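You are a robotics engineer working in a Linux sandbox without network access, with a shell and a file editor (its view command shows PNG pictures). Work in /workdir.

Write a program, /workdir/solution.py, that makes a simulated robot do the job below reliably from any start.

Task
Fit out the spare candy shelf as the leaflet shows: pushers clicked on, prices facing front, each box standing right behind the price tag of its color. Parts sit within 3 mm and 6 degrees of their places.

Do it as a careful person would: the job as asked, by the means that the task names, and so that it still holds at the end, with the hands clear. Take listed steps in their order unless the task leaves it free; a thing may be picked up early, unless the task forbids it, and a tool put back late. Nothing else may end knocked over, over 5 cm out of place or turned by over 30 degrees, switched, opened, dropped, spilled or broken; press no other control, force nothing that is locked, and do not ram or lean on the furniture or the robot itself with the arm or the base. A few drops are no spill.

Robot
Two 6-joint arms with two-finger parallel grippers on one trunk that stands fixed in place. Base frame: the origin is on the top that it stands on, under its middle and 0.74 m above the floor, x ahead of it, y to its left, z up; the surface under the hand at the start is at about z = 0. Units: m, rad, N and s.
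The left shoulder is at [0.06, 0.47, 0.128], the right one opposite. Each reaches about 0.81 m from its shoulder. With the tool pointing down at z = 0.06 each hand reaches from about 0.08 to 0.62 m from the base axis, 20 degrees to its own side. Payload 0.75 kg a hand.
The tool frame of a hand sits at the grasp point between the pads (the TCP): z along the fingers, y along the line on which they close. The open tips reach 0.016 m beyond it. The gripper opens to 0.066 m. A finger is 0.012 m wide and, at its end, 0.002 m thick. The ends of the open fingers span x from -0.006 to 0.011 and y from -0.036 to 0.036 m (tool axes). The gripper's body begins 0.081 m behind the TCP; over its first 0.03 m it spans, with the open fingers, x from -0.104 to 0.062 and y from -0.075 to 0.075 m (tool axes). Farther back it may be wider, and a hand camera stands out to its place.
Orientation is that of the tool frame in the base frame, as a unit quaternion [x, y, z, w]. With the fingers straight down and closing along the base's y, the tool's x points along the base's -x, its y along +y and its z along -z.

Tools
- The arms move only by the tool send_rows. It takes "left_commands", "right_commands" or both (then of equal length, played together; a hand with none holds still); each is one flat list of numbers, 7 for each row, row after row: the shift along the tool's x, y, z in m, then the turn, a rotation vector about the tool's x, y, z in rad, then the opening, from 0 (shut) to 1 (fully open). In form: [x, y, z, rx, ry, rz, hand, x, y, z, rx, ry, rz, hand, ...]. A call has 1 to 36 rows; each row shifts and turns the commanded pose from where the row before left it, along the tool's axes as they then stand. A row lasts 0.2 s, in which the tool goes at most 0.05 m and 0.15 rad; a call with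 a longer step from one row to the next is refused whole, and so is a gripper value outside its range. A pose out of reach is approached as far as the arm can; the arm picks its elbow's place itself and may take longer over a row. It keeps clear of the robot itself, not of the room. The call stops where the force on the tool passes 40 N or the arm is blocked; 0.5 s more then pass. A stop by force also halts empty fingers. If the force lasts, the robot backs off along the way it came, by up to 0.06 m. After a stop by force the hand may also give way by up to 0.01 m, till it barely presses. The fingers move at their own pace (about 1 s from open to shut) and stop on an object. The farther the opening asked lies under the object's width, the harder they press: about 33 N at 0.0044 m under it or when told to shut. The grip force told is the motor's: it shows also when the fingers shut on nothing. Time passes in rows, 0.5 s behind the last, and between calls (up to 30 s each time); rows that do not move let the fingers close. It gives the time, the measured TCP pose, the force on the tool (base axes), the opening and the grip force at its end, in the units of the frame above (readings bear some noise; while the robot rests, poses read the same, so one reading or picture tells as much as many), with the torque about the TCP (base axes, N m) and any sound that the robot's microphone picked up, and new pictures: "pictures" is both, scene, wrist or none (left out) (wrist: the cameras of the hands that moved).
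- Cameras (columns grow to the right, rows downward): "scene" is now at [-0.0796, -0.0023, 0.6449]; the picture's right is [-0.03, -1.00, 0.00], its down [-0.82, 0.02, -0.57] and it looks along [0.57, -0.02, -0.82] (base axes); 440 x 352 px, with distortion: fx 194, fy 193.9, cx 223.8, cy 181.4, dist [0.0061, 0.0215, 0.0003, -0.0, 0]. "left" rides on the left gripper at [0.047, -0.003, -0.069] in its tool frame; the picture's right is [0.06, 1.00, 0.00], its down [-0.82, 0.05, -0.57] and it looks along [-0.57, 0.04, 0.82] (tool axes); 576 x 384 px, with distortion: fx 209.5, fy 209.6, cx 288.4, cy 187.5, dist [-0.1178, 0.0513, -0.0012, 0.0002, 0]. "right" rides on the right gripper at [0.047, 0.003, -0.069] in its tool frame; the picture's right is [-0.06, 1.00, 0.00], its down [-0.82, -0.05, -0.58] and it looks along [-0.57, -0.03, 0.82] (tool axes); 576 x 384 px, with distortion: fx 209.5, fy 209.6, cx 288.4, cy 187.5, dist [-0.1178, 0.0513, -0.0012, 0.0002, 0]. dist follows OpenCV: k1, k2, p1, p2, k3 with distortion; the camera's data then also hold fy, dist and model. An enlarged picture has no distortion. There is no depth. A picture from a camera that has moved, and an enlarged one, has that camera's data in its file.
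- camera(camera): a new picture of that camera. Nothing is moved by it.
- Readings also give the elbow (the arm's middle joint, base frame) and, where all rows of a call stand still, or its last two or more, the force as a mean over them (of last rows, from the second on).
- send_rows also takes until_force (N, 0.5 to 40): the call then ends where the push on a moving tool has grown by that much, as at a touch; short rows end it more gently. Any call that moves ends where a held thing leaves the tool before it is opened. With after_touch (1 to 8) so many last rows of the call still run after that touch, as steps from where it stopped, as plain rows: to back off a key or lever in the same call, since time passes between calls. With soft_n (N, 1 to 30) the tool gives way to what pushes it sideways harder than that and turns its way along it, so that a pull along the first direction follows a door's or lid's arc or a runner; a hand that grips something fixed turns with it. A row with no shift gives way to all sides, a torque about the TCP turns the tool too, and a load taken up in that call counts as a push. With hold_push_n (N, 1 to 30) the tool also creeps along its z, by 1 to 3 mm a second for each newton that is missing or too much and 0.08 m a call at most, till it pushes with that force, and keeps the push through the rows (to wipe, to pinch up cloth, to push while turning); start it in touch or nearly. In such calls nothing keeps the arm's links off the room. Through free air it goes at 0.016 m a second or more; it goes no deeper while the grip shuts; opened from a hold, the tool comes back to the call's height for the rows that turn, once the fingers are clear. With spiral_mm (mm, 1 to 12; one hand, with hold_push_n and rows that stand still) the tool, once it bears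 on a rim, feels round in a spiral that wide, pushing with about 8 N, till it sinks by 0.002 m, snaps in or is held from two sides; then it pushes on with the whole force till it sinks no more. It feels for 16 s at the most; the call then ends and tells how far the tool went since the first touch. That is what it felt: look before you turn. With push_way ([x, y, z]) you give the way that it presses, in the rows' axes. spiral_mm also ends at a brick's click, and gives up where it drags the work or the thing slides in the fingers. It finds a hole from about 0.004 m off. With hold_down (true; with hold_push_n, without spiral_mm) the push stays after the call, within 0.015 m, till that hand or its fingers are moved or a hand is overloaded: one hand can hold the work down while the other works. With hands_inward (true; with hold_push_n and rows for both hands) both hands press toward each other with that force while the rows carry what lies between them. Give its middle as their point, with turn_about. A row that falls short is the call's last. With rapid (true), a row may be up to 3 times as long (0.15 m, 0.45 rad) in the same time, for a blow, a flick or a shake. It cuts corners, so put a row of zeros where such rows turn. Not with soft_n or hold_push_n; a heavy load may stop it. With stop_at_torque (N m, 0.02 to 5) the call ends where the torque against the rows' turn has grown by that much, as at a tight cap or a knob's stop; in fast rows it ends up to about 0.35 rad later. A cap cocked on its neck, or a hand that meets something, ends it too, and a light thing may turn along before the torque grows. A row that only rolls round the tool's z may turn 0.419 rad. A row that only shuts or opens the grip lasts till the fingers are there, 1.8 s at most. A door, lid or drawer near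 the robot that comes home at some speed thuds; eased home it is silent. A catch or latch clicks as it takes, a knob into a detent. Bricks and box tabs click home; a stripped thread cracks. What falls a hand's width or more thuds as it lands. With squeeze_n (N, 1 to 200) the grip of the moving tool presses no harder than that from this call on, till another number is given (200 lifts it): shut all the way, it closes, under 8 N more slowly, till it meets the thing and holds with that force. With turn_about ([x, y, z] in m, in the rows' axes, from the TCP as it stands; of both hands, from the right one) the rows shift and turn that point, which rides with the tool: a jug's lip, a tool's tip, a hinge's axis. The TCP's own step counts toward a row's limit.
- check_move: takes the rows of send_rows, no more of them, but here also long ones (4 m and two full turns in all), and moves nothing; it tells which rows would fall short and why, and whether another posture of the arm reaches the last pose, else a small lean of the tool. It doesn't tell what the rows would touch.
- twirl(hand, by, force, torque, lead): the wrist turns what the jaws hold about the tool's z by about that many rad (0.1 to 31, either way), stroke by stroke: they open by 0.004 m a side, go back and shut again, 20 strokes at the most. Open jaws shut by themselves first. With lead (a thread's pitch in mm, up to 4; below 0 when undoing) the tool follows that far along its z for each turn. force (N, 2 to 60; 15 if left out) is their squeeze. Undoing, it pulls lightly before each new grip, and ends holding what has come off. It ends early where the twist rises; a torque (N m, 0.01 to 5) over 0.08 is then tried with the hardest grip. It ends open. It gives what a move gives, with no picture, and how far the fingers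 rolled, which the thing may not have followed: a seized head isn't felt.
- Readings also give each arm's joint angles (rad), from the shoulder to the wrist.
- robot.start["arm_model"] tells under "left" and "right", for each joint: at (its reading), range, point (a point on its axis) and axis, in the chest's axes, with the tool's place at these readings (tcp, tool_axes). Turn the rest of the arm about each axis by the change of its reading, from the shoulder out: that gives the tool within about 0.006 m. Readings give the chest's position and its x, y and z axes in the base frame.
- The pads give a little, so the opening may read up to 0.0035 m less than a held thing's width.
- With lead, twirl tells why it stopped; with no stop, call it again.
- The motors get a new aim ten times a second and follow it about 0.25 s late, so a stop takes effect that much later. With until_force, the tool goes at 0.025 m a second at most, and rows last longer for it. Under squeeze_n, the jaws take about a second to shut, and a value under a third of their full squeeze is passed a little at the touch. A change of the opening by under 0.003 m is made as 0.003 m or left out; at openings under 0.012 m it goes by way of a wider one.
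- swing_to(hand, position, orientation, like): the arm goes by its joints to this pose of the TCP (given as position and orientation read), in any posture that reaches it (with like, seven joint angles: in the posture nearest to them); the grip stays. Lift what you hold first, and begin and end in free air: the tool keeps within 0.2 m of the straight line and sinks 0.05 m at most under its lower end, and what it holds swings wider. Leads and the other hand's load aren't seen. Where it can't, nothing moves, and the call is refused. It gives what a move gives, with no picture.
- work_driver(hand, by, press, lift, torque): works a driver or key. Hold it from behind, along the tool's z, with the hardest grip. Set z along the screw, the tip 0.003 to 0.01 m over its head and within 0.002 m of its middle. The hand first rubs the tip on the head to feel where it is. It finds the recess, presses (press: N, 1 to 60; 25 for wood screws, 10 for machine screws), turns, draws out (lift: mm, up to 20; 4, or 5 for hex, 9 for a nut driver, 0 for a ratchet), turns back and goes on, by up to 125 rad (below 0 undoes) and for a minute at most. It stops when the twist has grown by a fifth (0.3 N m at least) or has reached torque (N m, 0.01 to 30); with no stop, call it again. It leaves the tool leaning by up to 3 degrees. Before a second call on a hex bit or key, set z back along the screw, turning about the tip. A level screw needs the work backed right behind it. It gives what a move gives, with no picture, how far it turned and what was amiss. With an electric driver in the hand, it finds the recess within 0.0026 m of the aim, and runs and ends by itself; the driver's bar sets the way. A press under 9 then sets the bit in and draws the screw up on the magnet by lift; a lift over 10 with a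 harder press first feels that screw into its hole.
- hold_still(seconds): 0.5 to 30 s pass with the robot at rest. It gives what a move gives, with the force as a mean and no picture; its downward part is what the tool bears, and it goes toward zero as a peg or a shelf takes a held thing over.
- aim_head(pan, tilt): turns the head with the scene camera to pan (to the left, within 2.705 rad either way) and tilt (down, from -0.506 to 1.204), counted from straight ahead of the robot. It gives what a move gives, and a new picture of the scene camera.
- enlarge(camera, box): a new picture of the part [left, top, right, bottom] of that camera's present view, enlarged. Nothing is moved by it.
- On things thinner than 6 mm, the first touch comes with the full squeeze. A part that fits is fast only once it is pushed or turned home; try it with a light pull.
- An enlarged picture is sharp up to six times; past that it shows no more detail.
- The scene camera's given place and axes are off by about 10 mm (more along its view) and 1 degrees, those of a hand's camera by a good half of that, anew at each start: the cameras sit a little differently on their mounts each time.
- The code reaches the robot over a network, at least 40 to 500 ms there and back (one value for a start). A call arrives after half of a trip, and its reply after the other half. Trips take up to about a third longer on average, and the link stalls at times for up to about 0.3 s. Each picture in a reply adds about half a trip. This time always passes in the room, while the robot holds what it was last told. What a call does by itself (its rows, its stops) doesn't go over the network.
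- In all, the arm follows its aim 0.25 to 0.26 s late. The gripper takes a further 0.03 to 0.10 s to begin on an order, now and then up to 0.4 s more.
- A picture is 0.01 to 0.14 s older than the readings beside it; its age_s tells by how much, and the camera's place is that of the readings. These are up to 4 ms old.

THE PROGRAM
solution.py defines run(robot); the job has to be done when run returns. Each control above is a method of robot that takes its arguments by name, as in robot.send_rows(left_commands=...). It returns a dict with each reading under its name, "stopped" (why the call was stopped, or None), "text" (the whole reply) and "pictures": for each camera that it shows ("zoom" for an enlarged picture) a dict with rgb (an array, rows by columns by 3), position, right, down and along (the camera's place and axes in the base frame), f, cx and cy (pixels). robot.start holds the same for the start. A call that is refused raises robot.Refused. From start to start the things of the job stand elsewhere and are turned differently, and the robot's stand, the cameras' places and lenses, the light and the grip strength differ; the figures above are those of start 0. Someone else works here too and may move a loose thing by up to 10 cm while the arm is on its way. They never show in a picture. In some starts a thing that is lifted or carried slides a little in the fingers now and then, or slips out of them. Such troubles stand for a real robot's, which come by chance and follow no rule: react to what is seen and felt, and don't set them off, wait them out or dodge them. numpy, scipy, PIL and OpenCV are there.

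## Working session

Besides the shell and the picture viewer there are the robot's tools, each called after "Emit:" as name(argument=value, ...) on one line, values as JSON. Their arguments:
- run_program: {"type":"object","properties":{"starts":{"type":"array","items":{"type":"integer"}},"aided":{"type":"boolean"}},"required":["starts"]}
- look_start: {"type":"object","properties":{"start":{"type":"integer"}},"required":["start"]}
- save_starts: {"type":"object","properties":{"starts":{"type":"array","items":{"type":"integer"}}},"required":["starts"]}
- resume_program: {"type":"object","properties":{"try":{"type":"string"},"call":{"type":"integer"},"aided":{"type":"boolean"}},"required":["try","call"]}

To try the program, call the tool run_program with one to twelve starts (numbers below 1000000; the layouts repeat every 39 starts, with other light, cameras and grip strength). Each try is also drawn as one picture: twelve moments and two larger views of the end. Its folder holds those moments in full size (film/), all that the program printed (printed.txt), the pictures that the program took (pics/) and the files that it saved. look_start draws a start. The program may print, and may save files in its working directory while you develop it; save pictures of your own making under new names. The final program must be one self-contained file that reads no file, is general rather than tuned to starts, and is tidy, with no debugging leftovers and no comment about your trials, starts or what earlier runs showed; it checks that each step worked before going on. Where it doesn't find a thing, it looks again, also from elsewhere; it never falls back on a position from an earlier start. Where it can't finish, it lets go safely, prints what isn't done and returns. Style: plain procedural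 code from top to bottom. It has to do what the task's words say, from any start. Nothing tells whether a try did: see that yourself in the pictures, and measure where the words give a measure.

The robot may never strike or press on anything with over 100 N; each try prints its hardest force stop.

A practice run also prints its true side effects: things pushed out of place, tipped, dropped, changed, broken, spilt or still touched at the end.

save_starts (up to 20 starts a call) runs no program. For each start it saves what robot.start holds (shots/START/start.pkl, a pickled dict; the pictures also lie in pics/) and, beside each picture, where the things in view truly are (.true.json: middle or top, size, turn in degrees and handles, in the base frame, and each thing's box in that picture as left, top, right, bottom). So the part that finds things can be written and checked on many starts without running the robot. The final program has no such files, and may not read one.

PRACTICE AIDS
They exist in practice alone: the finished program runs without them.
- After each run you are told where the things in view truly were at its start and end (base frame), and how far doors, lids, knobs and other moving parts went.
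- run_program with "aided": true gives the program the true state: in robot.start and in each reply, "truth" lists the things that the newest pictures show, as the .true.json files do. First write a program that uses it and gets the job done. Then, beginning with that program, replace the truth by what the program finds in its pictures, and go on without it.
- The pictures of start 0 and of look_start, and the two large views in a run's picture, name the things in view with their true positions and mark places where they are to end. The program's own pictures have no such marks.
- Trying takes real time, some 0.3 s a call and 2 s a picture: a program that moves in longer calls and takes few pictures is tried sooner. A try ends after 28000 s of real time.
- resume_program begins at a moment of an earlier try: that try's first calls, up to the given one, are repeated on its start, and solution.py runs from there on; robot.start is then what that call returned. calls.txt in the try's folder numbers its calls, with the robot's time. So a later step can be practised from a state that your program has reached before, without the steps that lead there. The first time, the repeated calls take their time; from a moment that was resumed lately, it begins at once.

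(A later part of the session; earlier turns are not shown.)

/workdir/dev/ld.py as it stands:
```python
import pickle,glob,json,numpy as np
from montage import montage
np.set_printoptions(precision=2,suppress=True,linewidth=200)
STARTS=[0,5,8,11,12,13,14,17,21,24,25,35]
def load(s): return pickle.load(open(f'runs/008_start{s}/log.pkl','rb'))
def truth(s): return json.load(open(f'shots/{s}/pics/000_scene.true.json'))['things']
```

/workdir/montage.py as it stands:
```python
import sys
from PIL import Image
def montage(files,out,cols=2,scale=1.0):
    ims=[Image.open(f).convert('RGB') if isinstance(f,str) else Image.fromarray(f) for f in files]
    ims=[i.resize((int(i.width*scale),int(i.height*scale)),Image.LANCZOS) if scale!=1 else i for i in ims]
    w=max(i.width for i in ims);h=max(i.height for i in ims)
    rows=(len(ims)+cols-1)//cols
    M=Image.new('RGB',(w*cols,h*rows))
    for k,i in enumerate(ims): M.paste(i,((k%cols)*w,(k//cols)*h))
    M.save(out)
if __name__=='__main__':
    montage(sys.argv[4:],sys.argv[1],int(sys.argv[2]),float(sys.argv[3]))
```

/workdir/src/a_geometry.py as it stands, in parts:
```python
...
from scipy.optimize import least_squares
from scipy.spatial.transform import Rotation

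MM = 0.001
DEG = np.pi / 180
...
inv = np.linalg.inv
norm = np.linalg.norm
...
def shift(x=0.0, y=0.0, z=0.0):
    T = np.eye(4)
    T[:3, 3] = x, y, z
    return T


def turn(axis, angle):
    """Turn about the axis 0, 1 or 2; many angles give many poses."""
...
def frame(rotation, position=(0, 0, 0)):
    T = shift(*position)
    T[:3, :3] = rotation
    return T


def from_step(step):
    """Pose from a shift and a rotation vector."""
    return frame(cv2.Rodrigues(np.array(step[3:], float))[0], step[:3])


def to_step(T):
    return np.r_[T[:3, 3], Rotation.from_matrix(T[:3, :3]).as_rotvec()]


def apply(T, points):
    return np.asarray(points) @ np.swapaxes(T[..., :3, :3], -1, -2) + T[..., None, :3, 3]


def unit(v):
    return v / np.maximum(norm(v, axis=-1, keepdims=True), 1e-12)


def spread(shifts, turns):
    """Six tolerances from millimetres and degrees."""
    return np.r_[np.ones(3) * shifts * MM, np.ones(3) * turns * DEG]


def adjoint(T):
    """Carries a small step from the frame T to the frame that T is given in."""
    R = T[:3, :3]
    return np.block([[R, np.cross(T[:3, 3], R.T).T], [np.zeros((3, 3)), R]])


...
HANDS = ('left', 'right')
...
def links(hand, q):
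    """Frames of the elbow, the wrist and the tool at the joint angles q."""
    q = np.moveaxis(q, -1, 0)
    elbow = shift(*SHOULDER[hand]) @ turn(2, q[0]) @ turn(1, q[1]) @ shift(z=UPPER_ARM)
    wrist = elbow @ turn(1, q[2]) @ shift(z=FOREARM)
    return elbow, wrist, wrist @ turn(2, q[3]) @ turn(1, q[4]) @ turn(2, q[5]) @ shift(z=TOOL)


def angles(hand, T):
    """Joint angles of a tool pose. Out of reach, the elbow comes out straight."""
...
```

View /workdir/m1.png

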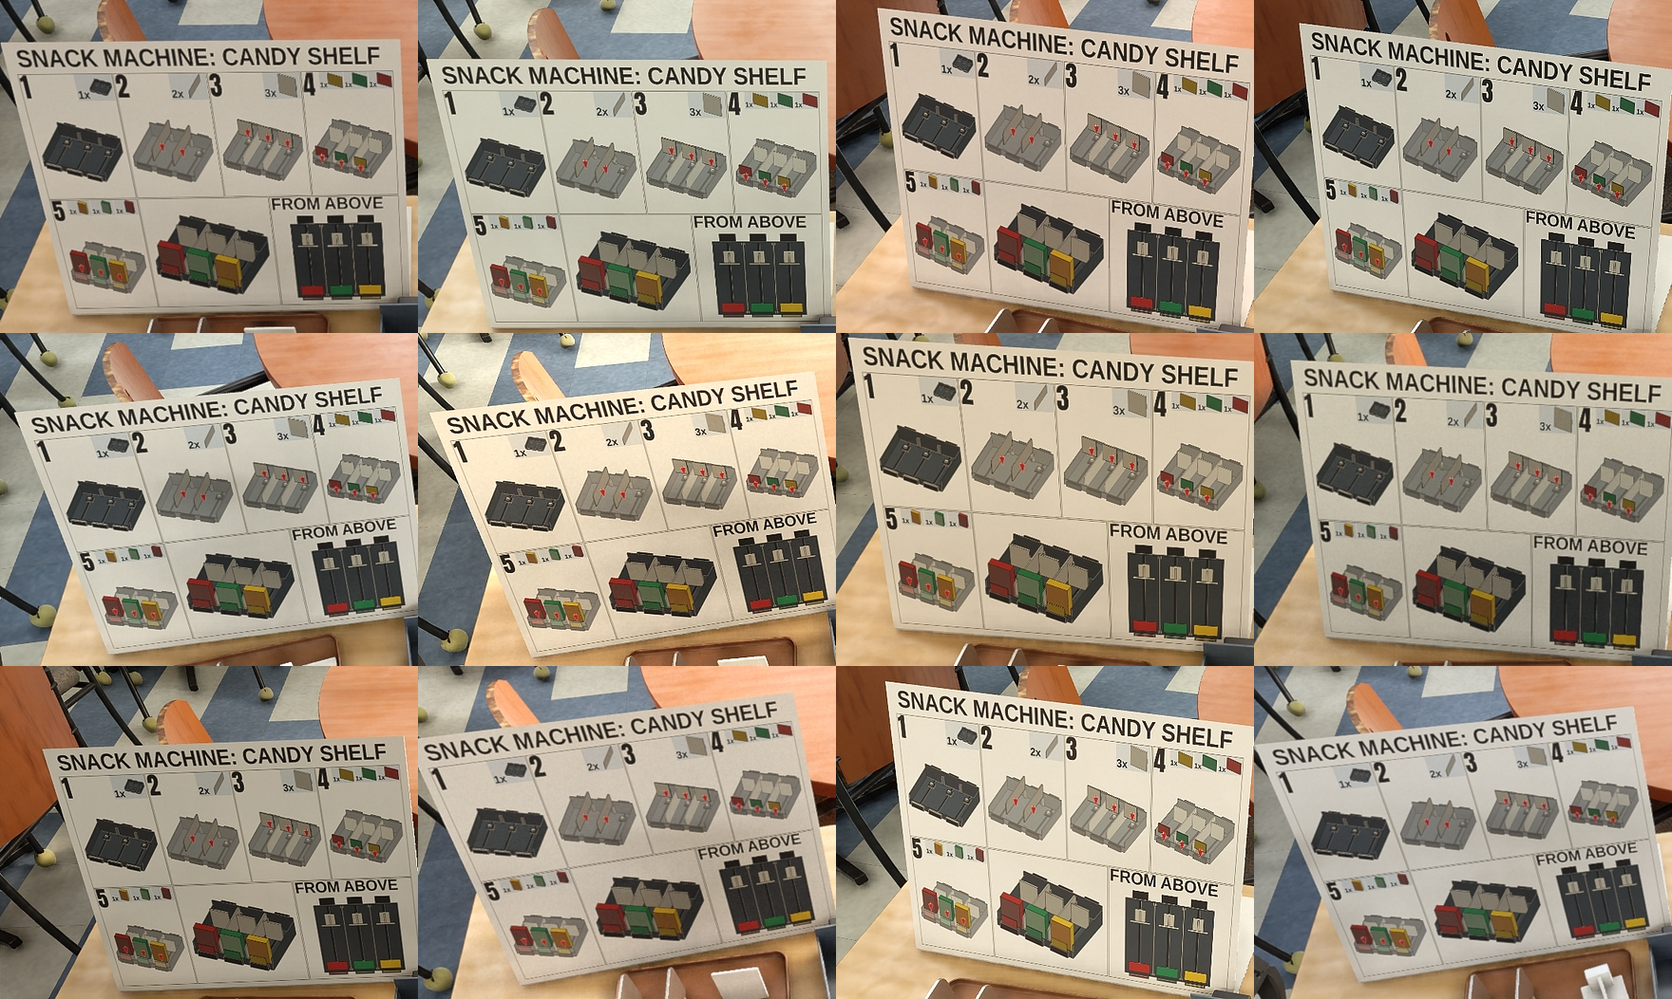

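View /workdir/m2.png

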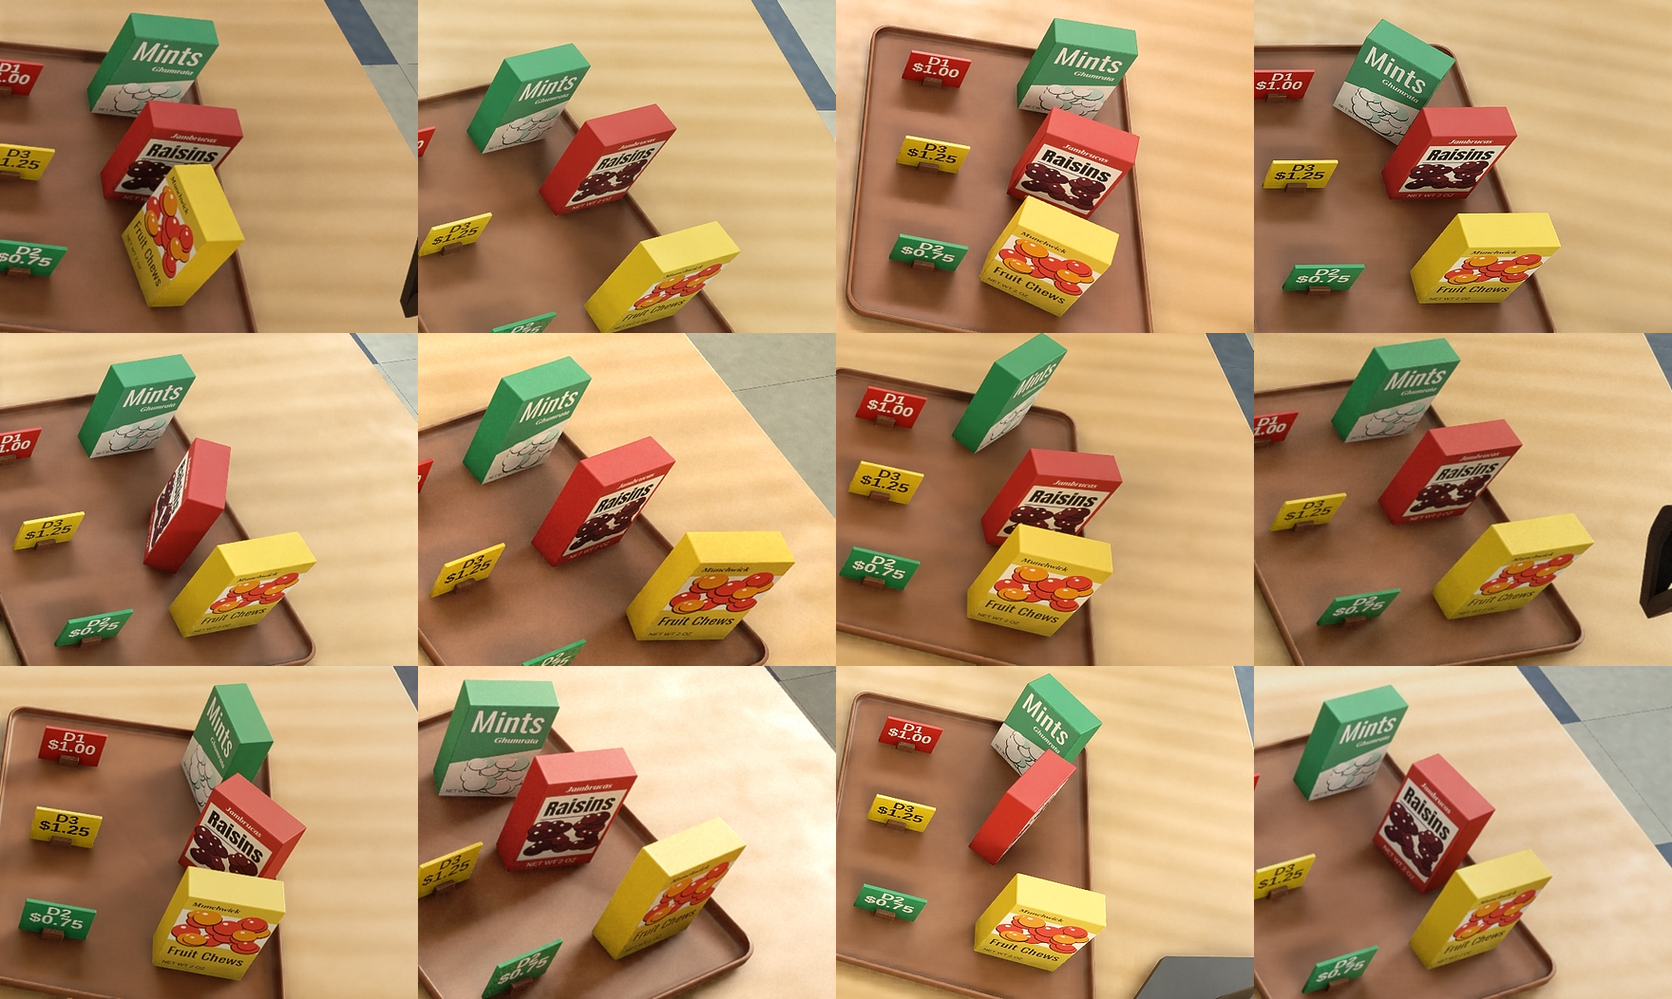

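```bash
cd /workdir && python3 - <<'E'
exec(open('dev/ld.py').read())
A=[load(s)[0] for s in STARTS]
montage([x[2]['rgb'] for L in A for x in L if x[0]=='ltray'],'m1.png',4,0.95)
montage([x[2]['rgb'] for L in A[2:11:4] for x in L if x[0]=='tray']+[x[2]['rgb'] for x in A[9] if x[0]=='cal' and x[1]=='right'][:6],'m2.png',4,0.72)
E
```

```text
(no output)
```

View /workdir/m1.png

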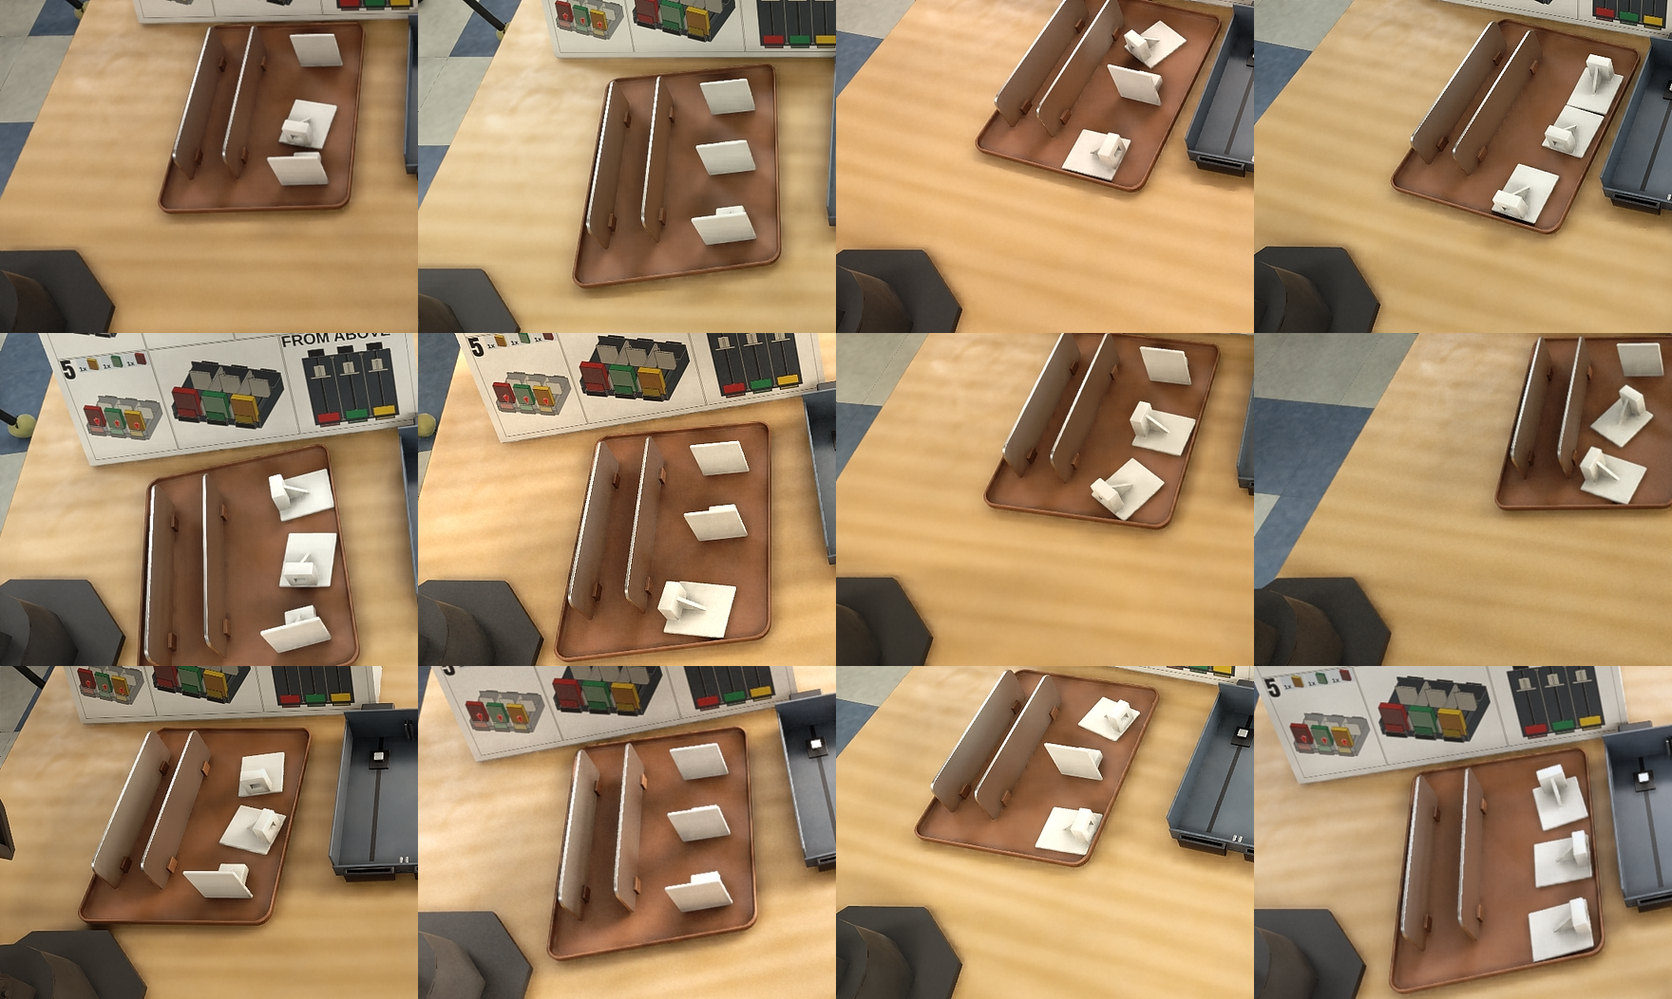

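View /workdir/m2.png

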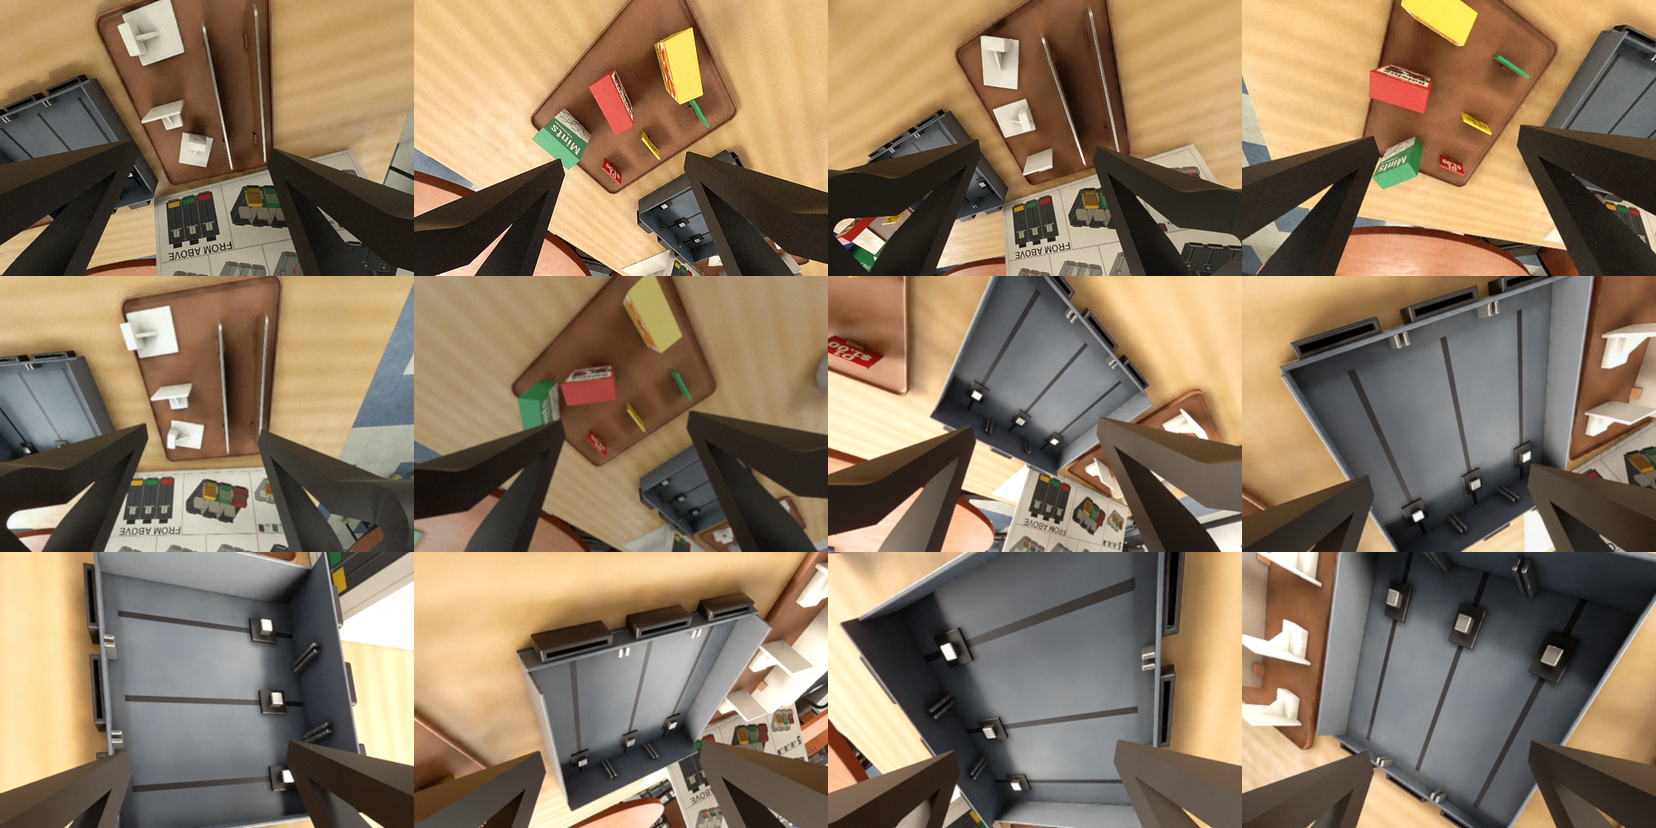

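```bash
cd /workdir && sed -i 's/^from scipy.spatial.transform import Rotation/from scipy.spatial import ConvexHull\nfrom scipy.spatial.transform import Rotation/' src/a_geometry.py && cat > src/b_shapes.py <<'E'


# ---------------------------------------------------------------- shapes of the things (millimetres)

FACES = 10


def solid(points, edges='outline', rounding=0.5, sign=1, weight=1.0, opaque=True):
    """A convex piece. Its edges show as 'outline', 'all', 'top' or 'none'; sign -1 is darker than its ground."""
    points = np.array(points, float) * MM
    planes = ConvexHull(points).equations
    planes = planes[np.unique(np.round(planes, 5) + 0.0, axis=0, return_index=True)[1]]
    return dict(points=points, planes=planes, edges=edges, rounding=rounding * MM, sign=sign, weight=weight, opaque=opaque)


def block(xs, ys, zs, **looks):
    return solid(list(itertools.product(xs, ys, zs)), **looks)


def prism(outline, ys, **looks):
    return solid([(x, y, z) for x, z in outline for y in ys], **looks)


def edge_samples(piece, spacing):
    """Rows of place, direction, both face normals and the looks, along the edges of a piece."""
    rows = []
    for a, b in itertools.combinations(piece['planes'][np.argsort(-piece['planes'][:, 2])], 2):
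        ends = piece['points'][(abs(piece['points'] @ np.c_[a[:3], b[:3]] + [a[3], b[3]]) < 1e-6).all(1)]
        if len(ends) < 2 or (piece['edges'] == 'top' and a[2] < 0.5):
            continue
        length = norm(ends[1] - ends[0])
        if length < 0.0025 or a[:3] @ b[:3] > 0.9:
            continue
        count = max(2, int(length / spacing + 0.4))
        margin = min(0.25, (piece['rounding'] + 0.0005) / length)
        inset = piece['rounding'] * (a[:3] + b[:3]) / (1 + a[:3] @ b[:3])
        for share in margin + (1 - 2 * margin) * (np.arange(count) + 0.5) / count:
            rows.append([*(ends[0] + (ends[1] - ends[0]) * share - inset), *unit(ends[1] - ends[0]), *a[:3], *b[:3],
                         piece['rounding'], piece['sign'], piece['weight'], piece['edges'] != 'outline', piece['edges'] == 'top'])
    return rows


def shape(pieces, spacing=0.003, tint=(0.33, 0.33, 0.33), lax=0.0):
    """A thing made of convex pieces. Its colour stands out by tint; lax lets edges of any other contrast count."""
    rows = np.array([row for piece in pieces if piece['edges'] != 'none' for row in edge_samples(piece, spacing)])
    opaque = [piece for piece in pieces if piece['opaque']]
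    corners = np.concatenate([piece['points'] for piece in opaque])
    return dict(points=rows[:, :3], along=rows[:, 3:6], upper=rows[:, 6:9], lower=rows[:, 9:12], rounding=rows[:, 12],
                sign=rows[:, 13], weight=rows[:, 14], creased=rows[:, 15] > 0, top=rows[:, 16] > 0,
                planes=np.array([np.resize(piece['planes'], (FACES, 4)) for piece in opaque]),
                pieces=[piece['points'] for piece in opaque], corners=corners,
                middle=(corners.min(0) + corners.max(0)) / 2, tint=np.array(tint, np.float32), lax=lax)


LANES = (81, 0, -81)
GUIDES = (40.5, -40.5)
FLOOR, STUD_X, PAD_TOP, STUD_TOP, HOLDER_X, HOLDER_TOP, REAR_GUIDE_TOP = 5, 60, 8.8, 16, -107.5, 20, 39.6


def shelf_shape():
    """x points to the back wall, y to the left; the origin lies under the middle of the floor."""
    wall = dict(rounding=0.6, sign=0, weight=0.5)
    pieces = [block((-103, 103), (-123, 123), (0.3, FLOOR), edges='none'),
              block((100, 103), (-123, 123), (0.3, 59.7), **wall), block((-103, -100), (-123, 123), (0.3, 21.8), **wall)]
    for side in (1, -1):
        pieces.append(prism([(-103, 0.3), (103, 0.3), (103, 43.5), (-98.2, 43.5), (-103, 21.8)], (120 * side, 123 * side), **wall))
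        for y in GUIDES:
            post = (y + 1.8 * side, y + 5 * side)
            pieces.append(block((92, 100), post, (FLOOR, REAR_GUIDE_TOP), edges='top', rounding=0.6))
            pieces.append(block((-100, -92), post, (FLOOR, 21.8), edges='top', rounding=0.6))
    for y in LANES:
        pieces += [block((-88, 100), (y - 3, y + 3), (FLOOR - 1, FLOOR), edges='top', rounding=0, sign=-1, opaque=False),
                   block((STUD_X - 15, STUD_X + 15), (y - 13, y + 13), (FLOOR, PAD_TOP), rounding=0.8, sign=-1),
                   block((STUD_X - 6.1, STUD_X + 6.1), (y - 6.1, y + 6.1), (PAD_TOP, 15.8), edges='top', rounding=1),
                   block((-111.9, -103), (y - 28.8, y + 28.8), (0, 19.8), rounding=0.8, sign=-1),
                   block((HOLDER_X - 1.9, HOLDER_X + 1.9), (y - 25.5, y + 25.5), (19, 20.1), edges='top', rounding=0, sign=-1,
                         opaque=False),
                   block((103, 123.6), (y - 21.8, y + 21.8), (6.5, 49.6), rounding=2.5, sign=-1, weight=0.5)]
    return shape(pieces)


TINTS = {'red': (0.6, -0.9, 0.0), 'green': (-0.7, 0.7, 0.0), 'yellow': (0.0, 0.7, -0.7)}
SHELF = shelf_shape()
LEAFLET = shape([prism([(-96, 0), (96, 0), (20, 262), (16, 265)], (-210, 210), sign=0)], 0.01)
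DIVIDER = shape([prism([(-99.5, 4), (-95.5, 0), (95.5, 0), (99.5, 4), (99.5, 53), (94.5, 58), (-94.5, 58), (-99.5, 53)], (-1.5, 1.5),
                       sign=0, weight=0.5),
                 block((-93, 93), (-1.5, 1.5), (57, 58), edges='top', opaque=False)])
PUSHER = shape([block((-20, -16.25), (-28, 28), (0, 64), rounding=1),
                block((-16.25, 17), (-15, 15), (0, 14), edges='all', rounding=1),
                prism([(-16.25, 14), (12, 14), (-16.25, 40)], (-2, 2), edges='all')], 0.002, tint=(0.1, 0.3, 0.6), lax=0.4)
TAGS = {colour: shape([block((-1.5, 1.5), (-25, 25), (0, 38))], 0.002, tint, 0.15) for colour, tint in TINTS.items()}
BOXES = {colour: shape([block((-13, 13), (-31, 31), (0, 92), edges='all')], 0.003, tint, 0.3) for colour, tint in TINTS.items()}


def plane_distance(planes, points):
    """Distance of each point from the nearest piece, below zero inside it."""
    flat = planes.reshape(-1, 4).astype(np.float32)
    heights = flat[:, :3] @ points.reshape(-1, 3).T.astype(np.float32) + flat[:, 3:]
    return heights.reshape(len(planes), FACES, -1).max(1).min(0).reshape(points.shape[:-1])


# ---------------------------------------------------------------- the robot as a set of balls (x, y, z, radius)

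TIP = 0.016
PALM = np.array([(x, y, -86, 19) for x in (-6, 6) for y in range(-60, 61, 20)]
                + [(30, 0, -86, 14), (50, 0, -80, 15), (-45, 0, -118, 22), (-70, 0, -116, 29), (-88, 0, -108, 29)]
                + [(0, 0, z, 36) for z in (-120, -145, -170, -198)]) * MM
FINGER_BALLS = 78


def hand_balls(width):
    """The gripper in its tool frame, fingers first."""
    back = np.array([1.5, 4, 7, 10.5, 14.5, 19, 24.5, 31, 39, 48, 58, 68, 80]) * MM
    radius = np.clip(0.0008 + 0.195 * back, 0.0015, 0.0105)
    reach = np.minimum(0.006 + 0.36 * back, 0.029) - radius
    fingers = [np.c_[0.002 + rib * reach, side * (width / 2 + 0.085 * back + radius), TIP - back, radius]
               for side in (1, -1) for rib in (-1, 0, 1)]
    return np.concatenate(fingers + [PALM])


def moved(T, balls):
    centres = apply(T, balls[:, :3])
    return np.concatenate([centres, np.broadcast_to(balls[:, 3:], centres.shape[:-1] + (1,))], -1)


def arm_balls(hand, q):
    elbow, wrist, _ = links(hand, q)
    upper = np.array([(-0.03, 0, -back, 0.048) for back in (0, 0.05, 0.1, 0.15, 0.2, 0.25)])
    fore = np.array([(0, 0, -back, 0.04) for back in (0.03, 0.07, 0.11, 0.15, 0.19, 0.23, 0.27)])
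    return np.concatenate([moved(elbow, upper), moved(wrist, fore)], -2)


def ball_gap(a, b):
    """Least gap between two sets of balls; a may hold many sets."""
    squares = (a[..., :3] ** 2).sum(-1)[..., None] + (b[:, :3] ** 2).sum(-1) - 2 * a[..., :3] @ b[:, :3].T
    return (np.sqrt(np.maximum(squares, 0)) - a[..., 3:] - b[:, 3]).min((-1, -2))
E
cat > src/c_vision.py <<'E'


# ---------------------------------------------------------------- fitting shapes to pictures

def camera_place(picture):
    axes = np.c_[picture['right'], picture['down'], picture['along']]
    return frame(Rotation.from_matrix(axes).as_matrix(), picture['position'])


def make_view(picture, T, balls):
    """An enlarged picture, the camera's pose, and the robot's balls that may hide things in it."""
    return dict(rgb=picture['rgb'].astype(np.float32), f=picture['f'], centre=np.array([picture['cx'], picture['cy']]) - 0.5,
                T=T, balls=balls[norm(balls[:, :3] - T[:3, 3], axis=1) > balls[:, 3] + 0.006], blurs={})


def blurred(view, step):
    if step not in view['blurs']:
        view['blurs'][step] = cv2.GaussianBlur(view['rgb'], (0, 0), 0.8 * step)
    return view['blurs'][step]


def project(view, points):
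    """Pixels of points that are given in the camera's frame."""
    return points[..., :2] / np.maximum(points[..., 2:], 1e-3) * view['f'] + view['centre']


def pixels(view, points):
    return project(view, apply(inv(view['T']), points))


def at_height(view, uv, z):
    """The point at the height z that is seen at a pixel."""
    way = np.append((uv - view['centre']) / view['f'], np.ones(np.shape(uv)[:-1] + (1,)), -1) @ view['T'][:3, :3].T
    return view['T'][:3, 3] + way * (z - view['T'][2, 3]) / np.minimum(way[..., 2:], -1e-3)


def sample(image, uv):
    uv = uv.astype(np.float32)
    return cv2.remap(image, uv[..., 0], uv[..., 1], cv2.INTER_LINEAR, borderMode=cv2.BORDER_REPLICATE)


def behind_pieces(planes, eye, points, grow, skip):
    """Which points do the pieces, grown a little, hide from the eye? The first bit of each ray doesn't count."""
    ways = (eye - points).T.astype(np.float32)
    flat = planes.reshape(-1, 4).astype(np.float32)
    rate = flat[:, :3] @ ways
    share = -(flat[:, :3] @ points.T.astype(np.float32) + flat[:, 3:] - grow) / np.where(abs(rate) < 1e-9, 1e-9, rate)
    enter = np.where(rate < -1e-9, share, -9).reshape(len(planes), FACES, -1).max(1)
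    leave = np.where(rate >= -1e-9, share, 9).reshape(len(planes), FACES, -1).min(1)
    return (np.maximum(enter, skip / norm(ways, axis=0)) < np.minimum(leave, 1)).any(0)


def behind_balls(balls, eye, points):
    centres = balls[:, :3] - eye
    depth = np.clip(unit(points - eye) @ centres.T, 0, norm(points - eye, axis=1)[:, None])
    misses = (centres ** 2).sum(1) - 2 * depth * (unit(points - eye) @ centres.T) + depth ** 2
    return (misses < (balls[:, 3] + 0.002) ** 2).any(1)


def seen_edges(model, T, view, others):
    """The edge points of a shape at the pose T that a view shows, with pixels, outward normals and weights."""
    to_camera = inv(view['T']) @ T
    eye = inv(to_camera)[:3, 3]
    ray = unit(eye - model['points'])
    upper, lower = (model['upper'] * ray).sum(1), (model['lower'] * ray).sum(1)
    least = np.minimum(upper, lower)
    crease = (least > 0) & model['creased']
    keep = np.where(least > 0, np.where(crease, least > 0.02, least < 0.03), np.maximum(upper, lower) > 0)
    keep &= (~model['top'] | (upper > 0.15)) & (abs((model['along'] * ray).sum(1)) < 0.97)
    out = unit(np.cross(model['along'], ray))
    out *= np.sign((out * (model['lower'] + np.where(crease, -1, 1)[:, None] * model['upper'])).sum(1))[:, None]
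    ridge = unit(model['upper'] * np.where(model['top'], 0.3, 1)[:, None] + model['lower'])
    points = model['points'] + model['rounding'][:, None] * np.where(crease[:, None], ridge, out)
    local = apply(to_camera, points)
    uv = project(view, local)
    keep &= (local[:, 2] > 0.02) & (uv > 4).all(1) & (uv < np.array(view['rgb'].shape[1::-1]) - 5).all(1)
    i = np.flatnonzero(keep)
    if len(i):
        i = i[~behind_pieces(model['planes'], eye, points[i], -0.0003, 0.0012)]
    if len(i) and len(view['balls']):
        i = i[~behind_balls(view['balls'], view['T'][:3, 3], apply(T, points[i]))]
    if len(i) and len(others):
        i = i[~behind_pieces(others, view['T'][:3, 3], apply(T, points[i]), 0.0005, 0.002)]
    along = unit(project(view, apply(to_camera, points[i] + 1e-4 * model['along'][i])) - uv[i])
    normal = np.c_[-along[:, 1], along[:, 0]]
    normal *= np.sign(((project(view, apply(to_camera, points[i] + 1e-4 * out[i])) - uv[i]) * normal).sum(1))[:, None]
    inner = crease[i] & ~model['top'][i]
    return dict(points=points[i], uv=uv[i], normal=normal, inner=inner, sign=np.where(inner, 0, model['sign'][i]),
                weight=model['weight'][i] * np.where(inner, 0.3, 1))


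def find_edges(model, view, edges, reach):
    """How many pixels each edge lies from where it is expected, and how clear it is."""
    step = 1 if reach < 9 else 2 if reach < 20 else 4
    count = int(np.ceil(reach / step)) + 2
    offsets = np.arange(-count, count + 1.0) * step
    uv = edges['uv'][:, None] + offsets[:, None] * edges['normal'][:, None]
    along = edges['normal'][:, None, ::-1] * [step, -step]
    profile = sum(sample(blurred(view, step), uv + k * along) for k in (-1.5, 0, 1.5)) / 3
    drop = profile[:, :-2] - profile[:, 2:]
    strength = np.maximum(drop @ model['tint'] * edges['sign'][:, None],
                          norm(drop, axis=2) * 0.6 * np.where(edges['sign'], model['lax'], 1)[:, None])
    level = profile[:, 2:-2].mean(2) + 40
    before, here, after = strength[:, :-2], strength[:, 1:-1], strength[:, 2:]
    peak = (here >= before) & (here > after)
    best = np.arange(len(uv)), (peak * here / (here + 0.15 * level) * np.exp(-0.7 * (offsets[2:-2] / reach) ** 2)).argmax(1)
    fine = 0.5 * (before - after)[best] / np.minimum((before - 2 * here + after)[best], -1e-9)
    return offsets[2:-2][best[1]] + step * np.clip(fine, -0.5, 0.5), peak[best] * np.clip((here[best] / level[best] - 0.025) / 0.1, 0, 1)


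def belief(T, axes, tolerances):
    """Information about a pose T, from tolerances along and about the axes of another frame."""
    rows = adjoint(inv(axes) @ T) / tolerances[:, None]
    return rows.T @ rows


def fit(model, T, views, others, prior, reaches=(4, 2.5, 1.5, 1, 0.6), start=None):
    """Refines a pose on the edges in the views; reaches are in millimetres.

    Gives the pose, the share of its visible edges that were found, and the pose's information matrix.
    """
    expected, share, information = T, 0.0, prior
    T = T if start is None else start
    for reach in reaches:
        found = []
        for view in views:
            edges = seen_edges(model, T, view, others)
            if len(edges['uv']) >= 6:
                scale = view['f'] * MM / np.median(norm(apply(T, edges['points']) - view['T'][:3, 3], axis=1))
                span = np.clip(reach * scale, 2, 48)
                offset, clear = find_edges(model, view, edges, span)
                found.append((view, edges, edges['uv'] + offset[:, None] * edges['normal'], clear * edges['weight'], span, scale))
        if not found:
            return T, 0.0, prior
        for _ in range(3):
            information, slope, matched = prior, prior @ to_step(inv(expected) @ T), 0.0
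            for view, edges, goal, weight, span, scale in found:
                to_camera = inv(view['T']) @ T
                local = apply(to_camera, edges['points'])
                error = ((project(view, local) - goal) * edges['normal']).sum(1)
                pull = np.c_[edges['normal'], -(edges['normal'] * local[:, :2]).sum(1) / local[:, 2]] * view['f'] / local[:, 2:]
                pull = pull @ to_camera[:3, :3]
                rows = np.c_[pull, np.cross(edges['points'], pull)]
                trust = weight / (1 + (error / (0.35 * span)) ** 2) ** 2 / (0.5 * span) ** 2
                information = information + rows.T @ (rows * trust[:, None])
                slope = slope + rows.T @ (trust * error)
                matched += (weight * np.exp(-(error / max(1.2, 0.5 * scale)) ** 2)).sum()
            T = T @ from_step(-np.linalg.solve(information, slope))
        share = matched / (sum(item[1]['weight'].sum() for item in found) + 4)
    return T, share, information


def stain(view, colour):
    """How much each pixel looks like the stuff of a thing, from 0 to 1."""
    if colour not in view:
        image = blurred(view, 1)
        r, g, b = np.moveaxis(np.log(image + 15), -1, 0)
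        if colour == 'red':
            value = np.minimum((r - g - 0.55) / 0.2, (0.22 - (g - b)) / 0.12)
        elif colour == 'green':
            value = np.minimum((g - r - 0.2) / 0.2, (g - b - 0.05) / 0.1)
        elif colour == 'yellow':
            value = np.minimum((g - b - 0.55) / 0.2, (0.36 - (r - g)) / 0.1)
        elif colour == 'grey':
            value = np.minimum((0.2 - (r - b)) / 0.15, (np.percentile(g, 90) - 0.1 - g) / 0.2)
        else:
            value = np.minimum((0.33 - abs(r - b - 0.05)) / 0.12, (b - np.percentile(g, 80) + 0.5) / 0.2)
        view[colour] = np.clip(value, 0, 1)
    return view[colour]


def outline_mask(model, T, view, grow=0):
    mask = np.zeros(view['rgb'].shape[:2], np.uint8)
    for piece in model['pieces']:
        corners = np.clip(pixels(view, apply(T, piece)), -3000, 3000)
        cv2.fillConvexPoly(mask, cv2.convexHull(np.round(corners).astype(np.int32)), 1)
    return cv2.dilate(mask, np.ones((2 * grow + 1,) * 2)) > 0


def slopes(image, step):
    """Soft unit gradients of an image, blurred for a search in steps of so many pixels."""
    soft = cv2.GaussianBlur(image, (0, 0), max(0.7, 0.55 * step))
    gradient = np.dstack([cv2.Sobel(soft, cv2.CV_32F, 1, 0), cv2.Sobel(soft, cv2.CV_32F, 0, 1)]) * max(step, 1.3) / 8
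    return gradient / (norm(gradient, axis=2, keepdims=True) + 0.12)


def search(model, poses, view, image, others, span, step, count, across=(X, Y)):
    """Slides the shape in each of the poses over an image that is bright on it; gives the best places."""
    middle = apply(poses[0], [model['middle']])[0]
    gradient = slopes(image, step * view['f'] / norm(middle - view['T'][:3, 3]))
    line = np.arange(-span, span + 1e-6, step)
    slides = np.array(list(itertools.product(line, line))) @ np.array(across)
    flow = pixels(view, middle + slides) - pixels(view, middle[None])
    results = []
    for T in poses:
        edges = seen_edges(model, T, view, others)
        i = np.flatnonzero(~edges['inner'])
        i = i[::len(i) // 90 + 1]
        if len(i) > 8:
            drop = -(sample(gradient, edges['uv'][i] + flow[:, None]) * edges['normal'][i]).sum(2)
            drop = np.where(edges['sign'][i], np.maximum(drop * edges['sign'][i], 0), abs(drop))
            score = (drop ** 2 @ edges['weight'][i]) / (edges['weight'][i].sum() + 10)
            results.append((score.max(), shift(*slides[score.argmax()]) @ T))
    return [T for _, T in sorted(results, key=lambda result: -result[0])[:count]]
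E
cat > dev/lib.py <<'E'
import glob as _g
for _f in sorted(_g.glob('/workdir/src/[a-f]_*.py')): exec(compile(open(_f).read(),_f,'exec'))
import pickle,json,time
from montage import montage
np.set_printoptions(precision=2,suppress=True,linewidth=200)
def draw(model,T,view,others=(),img=None,scale=1.5):
    if img is None: img=cv2.resize(view['rgb'].astype(np.uint8),None,fx=scale,fy=scale,interpolation=cv2.INTER_CUBIC)
    e=seen_edges(model,T,view,others)
    if len(e['uv'])<2: return img
    off,q=find_edges(model,view,e,2)
    for uv,o,qq in zip(e['uv'],off,q):
        c=(0,255,0) if qq>0.3 and abs(o)<1 else (255,255,0) if qq>0.3 else (255,0,255)
        cv2.circle(img,tuple(np.round(((uv+0.5)*scale-0.5)*16).astype(int).tolist()),14,c,-1,cv2.LINE_AA,4)
    return img
def st(T): s=to_step(T);return np.r_[s[:3]*1000,s[3:]/DEG]
NOB=np.zeros((0,4))
E
cat > dev/t2.py <<'E'
exec(open('dev/lib.py').read());exec(open('dev/ld.py').read())
ims=[];OUT={}
for s in STARTS:
    L,start=load(s);t0=time.time()
    p={x[0]:x[2] for x in L if x[1]=='scene'}
    v=make_view(p['mid'],camera_place(p['mid']),NOB)
    g=stain(v,'grey');m=cv2.morphologyEx((g>0.5).astype(np.uint8),cv2.MORPH_CLOSE,np.ones((5,5)))
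    d=cv2.distanceTransform(np.pad(m,1),cv2.DIST_L2,3)[1:-1,1:-1];uv=np.array(np.unravel_index(d.argmax(),d.shape)[::-1],float)
    c=at_height(v,uv,0.01)
    C=search(SHELF,[shift(*c[:2])@turn(2,a*DEG) for a in range(-40,41,3)],v,-np.log(blurred(v,1)[...,0]+20)*-1,(),0.04,0.004,3)
    R=[fit(SHELF,T,[v],(),belief(T,T,spread(15,2)),(8,6,4,3,2,1.5)) for T in C]
    T=max(R,key=lambda r:r[1])[0]
    v2=make_view(p['shelf'],camera_place(p['shelf']),NOB)
    T2,sh,I=fit(SHELF,T,[v2],(),belief(T,T,spread(15,2)))
    tr=[t for t in truth(s) if 'spare' in t['name']][0]
    St=shift(*tr['centre'][:2])@turn(2,(tr['yaw']+90)*DEG)@shift(-0.006)
    print(s,np.round([r[1] for r in R],2),'%.2f'%sh,st(inv(St)@T2),np.sqrt(np.diag(inv(I)))/spread(1,1),'%.1fs'%(time.time()-t0))
    ims.append(draw(SHELF,T2,v2))
    S=shift(*T2[:2,3])@turn(2,np.arctan2(T2[1,0],T2[0,0]))
    OUT[s]=dict(S=S,cam=S@inv(T2)@v2['T'],St=St)
pickle.dump(OUT,open('scene.pkl','wb'))
montage(ims[:6],'m1.png',3,0.85)
E
python3 dev/t2.py
```

```text
0 [0.77 0.77 0.77] 0.82 [12.16 15.04 -5.6   0.51 -0.96  0.78] [0.19 0.04 0.26 0.07 0.07 0.03] 0.3s
5 [0.78 0.78 0.71] 0.81 [-16.19  14.95  -8.3    0.69   0.67  -0.33] [0.18 0.04 0.27 0.08 0.07 0.03] 0.4s
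8 [0.75 0.75 0.47] 0.82 [ -0.47 -10.7    8.75   0.02  -0.24  -0.16] [0.22 0.07 0.32 0.09 0.08 0.03] 0.3s
11 [0.82 0.82 0.27] 0.84 [  5.48   3.43 -12.81   0.12  -0.43  -0.59] [0.19 0.07 0.32 0.09 0.08 0.03] 0.3s
12 [0.84 0.84 0.84] 0.84 [ 6.12 -0.91 -6.87  0.36  0.06  0.26] [0.16 0.06 0.31 0.09 0.09 0.03] 0.3s
13 [0.85 0.85 0.85] 0.83 [ 0.2  -4.05 -4.02  0.51 -0.09 -0.14] [0.19 0.07 0.31 0.09 0.08 0.03] 0.3s
14 [0.8 0.8 0.8] 0.82 [-2.15 12.92 18.47  0.9  -0.45 -0.23] [0.2  0.04 0.26 0.07 0.06 0.03] 0.3s
17 [0.8 0.8 0.8] 0.78 [15.28 -4.52 -3.76 -0.82  0.04 -0.13] [0.24 0.04 0.31 0.08 0.07 0.03] 0.3s
21 [0.76 0.38 0.79] 0.78 [ -4.5  -19.27 -15.22  -1.16   0.61   0.73] [0.2  0.04 0.29 0.08 0.07 0.03] 0.3s
24 [0.78 0.78 0.78] 0.77 [16.47 10.04 -1.97  0.69 -1.05  0.41] [0.23 0.07 0.34 0.09 0.08 0.03] 0.3s
25 [0.84 0.84 0.84] 0.83 [ 9.09  1.35 -5.47  0.14 -0.14 -0.8 ] [0.2  0.07 0.31 0.08 0.08 0.03] 0.3s
35 [0.83 0.83 0.83] 0.80 [ 16.63  13.37 -10.32   1.03   0.09   0.15] [0.22 0.06 0.35 0.1  0.09 0.03] 0.3s
```

```bash
cd /workdir && cat > dev/t3.py <<'E'
exec(open('dev/lib.py').read());exec(open('dev/ld.py').read())
SC=pickle.load(open('scene.pkl','rb'))
def reading(r,h): return frame(Rotation.from_quat(r[h+'_orientation']).as_matrix(),r[h+'_position'])
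def bent(h,q,c):
    e,w,t=links(h,q)
    ax=(w@turn(2,q[3]))[:3,1];down=np.cross(t[:3,2],-Z)
    return q+c[6:12]+np.array([0,c[18]*(np.sin(q[1])+0.5*np.sin(q[1]+q[2])),c[19]*np.sin(q[1]+q[2]),c[20]*down@w[:3,2],c[21]*down@ax,0])
def tool(h,q,c): return from_step(c[:6])@links(h,bent(h,q,c))[2]
PRI=np.r_[spread([20,20,4],[0.4,0.4,1.5]),np.ones(6)*2.5*DEG,spread(4,0.7),np.ones(4)*0.6*DEG]
def solve(h,M,S,obs,c0,pri=PRI):
    def res(c): return np.concatenate([Wt@to_step(inv(Toc)@inv(tool(h,q,c)@M@from_step(c[12:18]))@S) for q,Toc,Wt in obs]+[c/pri])
    r=least_squares(res,c0,x_scale=PRI,method='lm');return r.x,r.fun
if __name__=='__main__':
  ALL={}
  for s in STARTS:
    L,start=load(s);S=SC[s]['S']
    for h in HANDS:
        t0=time.time()
        M=inv(reading(start,h))@camera_place(start['pictures'][h]);c=np.zeros(22);obs=[];info=[]
        for tag,cam,p,r in L:
            if tag!='cal' or cam!=h: continue
            q=angles(h,camera_place(p)@inv(M));Tt=tool(h,q,c)
            v=make_view(p,Tt@M@from_step(c[12:18]),moved(Tt,hand_balls(0.066)))
            span=0.06 if not obs else 0.03
            C=search(SHELF,[S@turn(2,a*DEG) for a in range(-8,9,2)],v,np.log(blurred(v,1)[...,0]+20),(),span,0.004,3)
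            C+=[C[0]@shift(x) for x in(-0.008,0.008)]
            R=[fit(SHELF,T,[v],(),belief(T,T,spread(20,5)),(10,8,6,4,3,2)) for T in C]
            T=max(R,key=lambda r:r[1])[0]
            T,sh,I=fit(SHELF,T,[v],(),belief(T,T,spread(20,5)),(2,1.5,1,0.6))
            info.append('%.2f/%.0f'%(sh,norm(st(inv(S)@T)[:3])))
            if sh<0.5: continue
            cov=inv(I)+np.diag(spread(0.1,0.04)**2)
            obs.append((q,inv(v['T'])@T,np.linalg.cholesky(inv(cov)).T))
            c,f=solve(h,M,S,obs,c)
        print(s,h,*info,'chi %.1f'%np.sqrt((f[:-22]**2).mean()),'%.1fs'%(time.time()-t0))
        ALL[s,h]=(M,S,obs,c)
  pickle.dump(ALL,open('cal.pkl','wb'))
E
python3 dev/t3.py
```

```text
0 left 0.88/12 0.90/4 0.93/3 0.83/2 0.89/0 0.83/0 0.91/0 chi 0.5 2.5s
0 right 0.80/19 0.84/4 0.80/2 0.76/2 0.82/1 0.76/2 0.80/1 0.86/1 chi 1.3 3.2s
5 left 0.84/20 0.90/4 0.92/2 0.80/1 0.89/0 0.82/1 0.88/1 chi 0.6 2.6s
5 right 0.78/33 0.83/3 0.87/1 0.77/2 0.85/1 0.81/2 0.83/1 0.89/0 chi 1.1 3.0s
8 left 0.87/22 0.84/3 0.88/3 0.77/1 0.82/0 0.82/1 0.83/1 0.89/1 chi 0.8 2.9s
8 right 0.84/16 0.88/5 0.90/1 0.78/1 0.86/1 0.83/0 0.85/1 0.89/0 chi 0.8 3.0s
11 left 0.86/15 0.86/3 0.89/1 0.78/2 0.84/1 0.81/1 0.81/1 0.89/0 chi 1.2 3.1s
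11 right 0.82/9 0.88/2 0.89/2 0.80/2 0.85/0 0.82/0 0.88/1 0.90/0 chi 0.8 2.9s
12 left 0.81/7 0.85/3 0.88/1 0.76/1 0.84/1 0.79/2 0.85/1 0.88/0 chi 1.2 3.0s
12 right 0.83/18 0.87/4 0.89/1 0.82/1 0.86/1 0.79/2 0.84/1 0.89/0 chi 1.2 3.0s
13 left 0.88/9 0.89/1 0.91/2 0.76/1 0.89/0 0.81/0 0.87/1 0.91/0 chi 0.5 3.3s
13 right 0.90/3 0.89/4 0.90/1 0.84/2 0.88/0 0.82/1 0.84/0 0.90/0 chi 0.6 3.3s
14 left 0.86/28 0.87/5 0.91/3 0.81/2 0.90/1 0.81/1 0.90/0 chi 1.0 2.7s
14 right 0.83/36 0.87/9 0.90/2 0.82/1 0.87/0 0.79/1 0.83/0 0.88/0 chi 0.7 3.1s
17 left 0.86/38 0.88/3 0.90/2 0.80/1 0.85/1 0.80/2 chi 0.8 2.4s
17 right 0.84/13 0.88/3 0.90/1 0.83/1 0.90/0 0.80/0 0.84/0 0.88/0 chi 0.5 3.1s
21 left 0.83/32 0.82/7 0.88/3 0.75/1 0.86/1 0.81/1 0.77/0 0.87/0 chi 0.8 3.0s
21 right 0.83/27 0.86/3 0.89/3 0.80/2 0.87/0 0.85/0 0.85/0 chi 0.6 2.6s
24 left 0.77/30 0.77/4 0.81/1 0.54/2 0.80/0 0.79/1 0.83/0 0.82/1 chi 1.0 3.0s
24 right 0.81/19 0.78/4 0.82/2 0.72/2 0.80/0 0.78/1 0.81/0 0.83/0 chi 0.7 3.1s
25 left 0.84/12 0.84/6 0.87/2 0.75/2 0.84/0 0.83/1 0.78/1 0.88/0 chi 0.9 3.3s
25 right 0.73/12 0.80/8 0.83/2 0.74/1 0.81/0 0.77/1 0.82/1 0.85/0 chi 0.8 3.1s
35 left 0.85/26 0.86/8 0.89/1 0.69/2 0.86/0 0.81/1 0.83/1 0.90/0 chi 1.0 3.2s
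35 right 0.85/14 0.89/3 0.88/2 0.84/2 0.86/1 0.79/1 0.85/0 0.90/0 chi 0.5 3.1s
```

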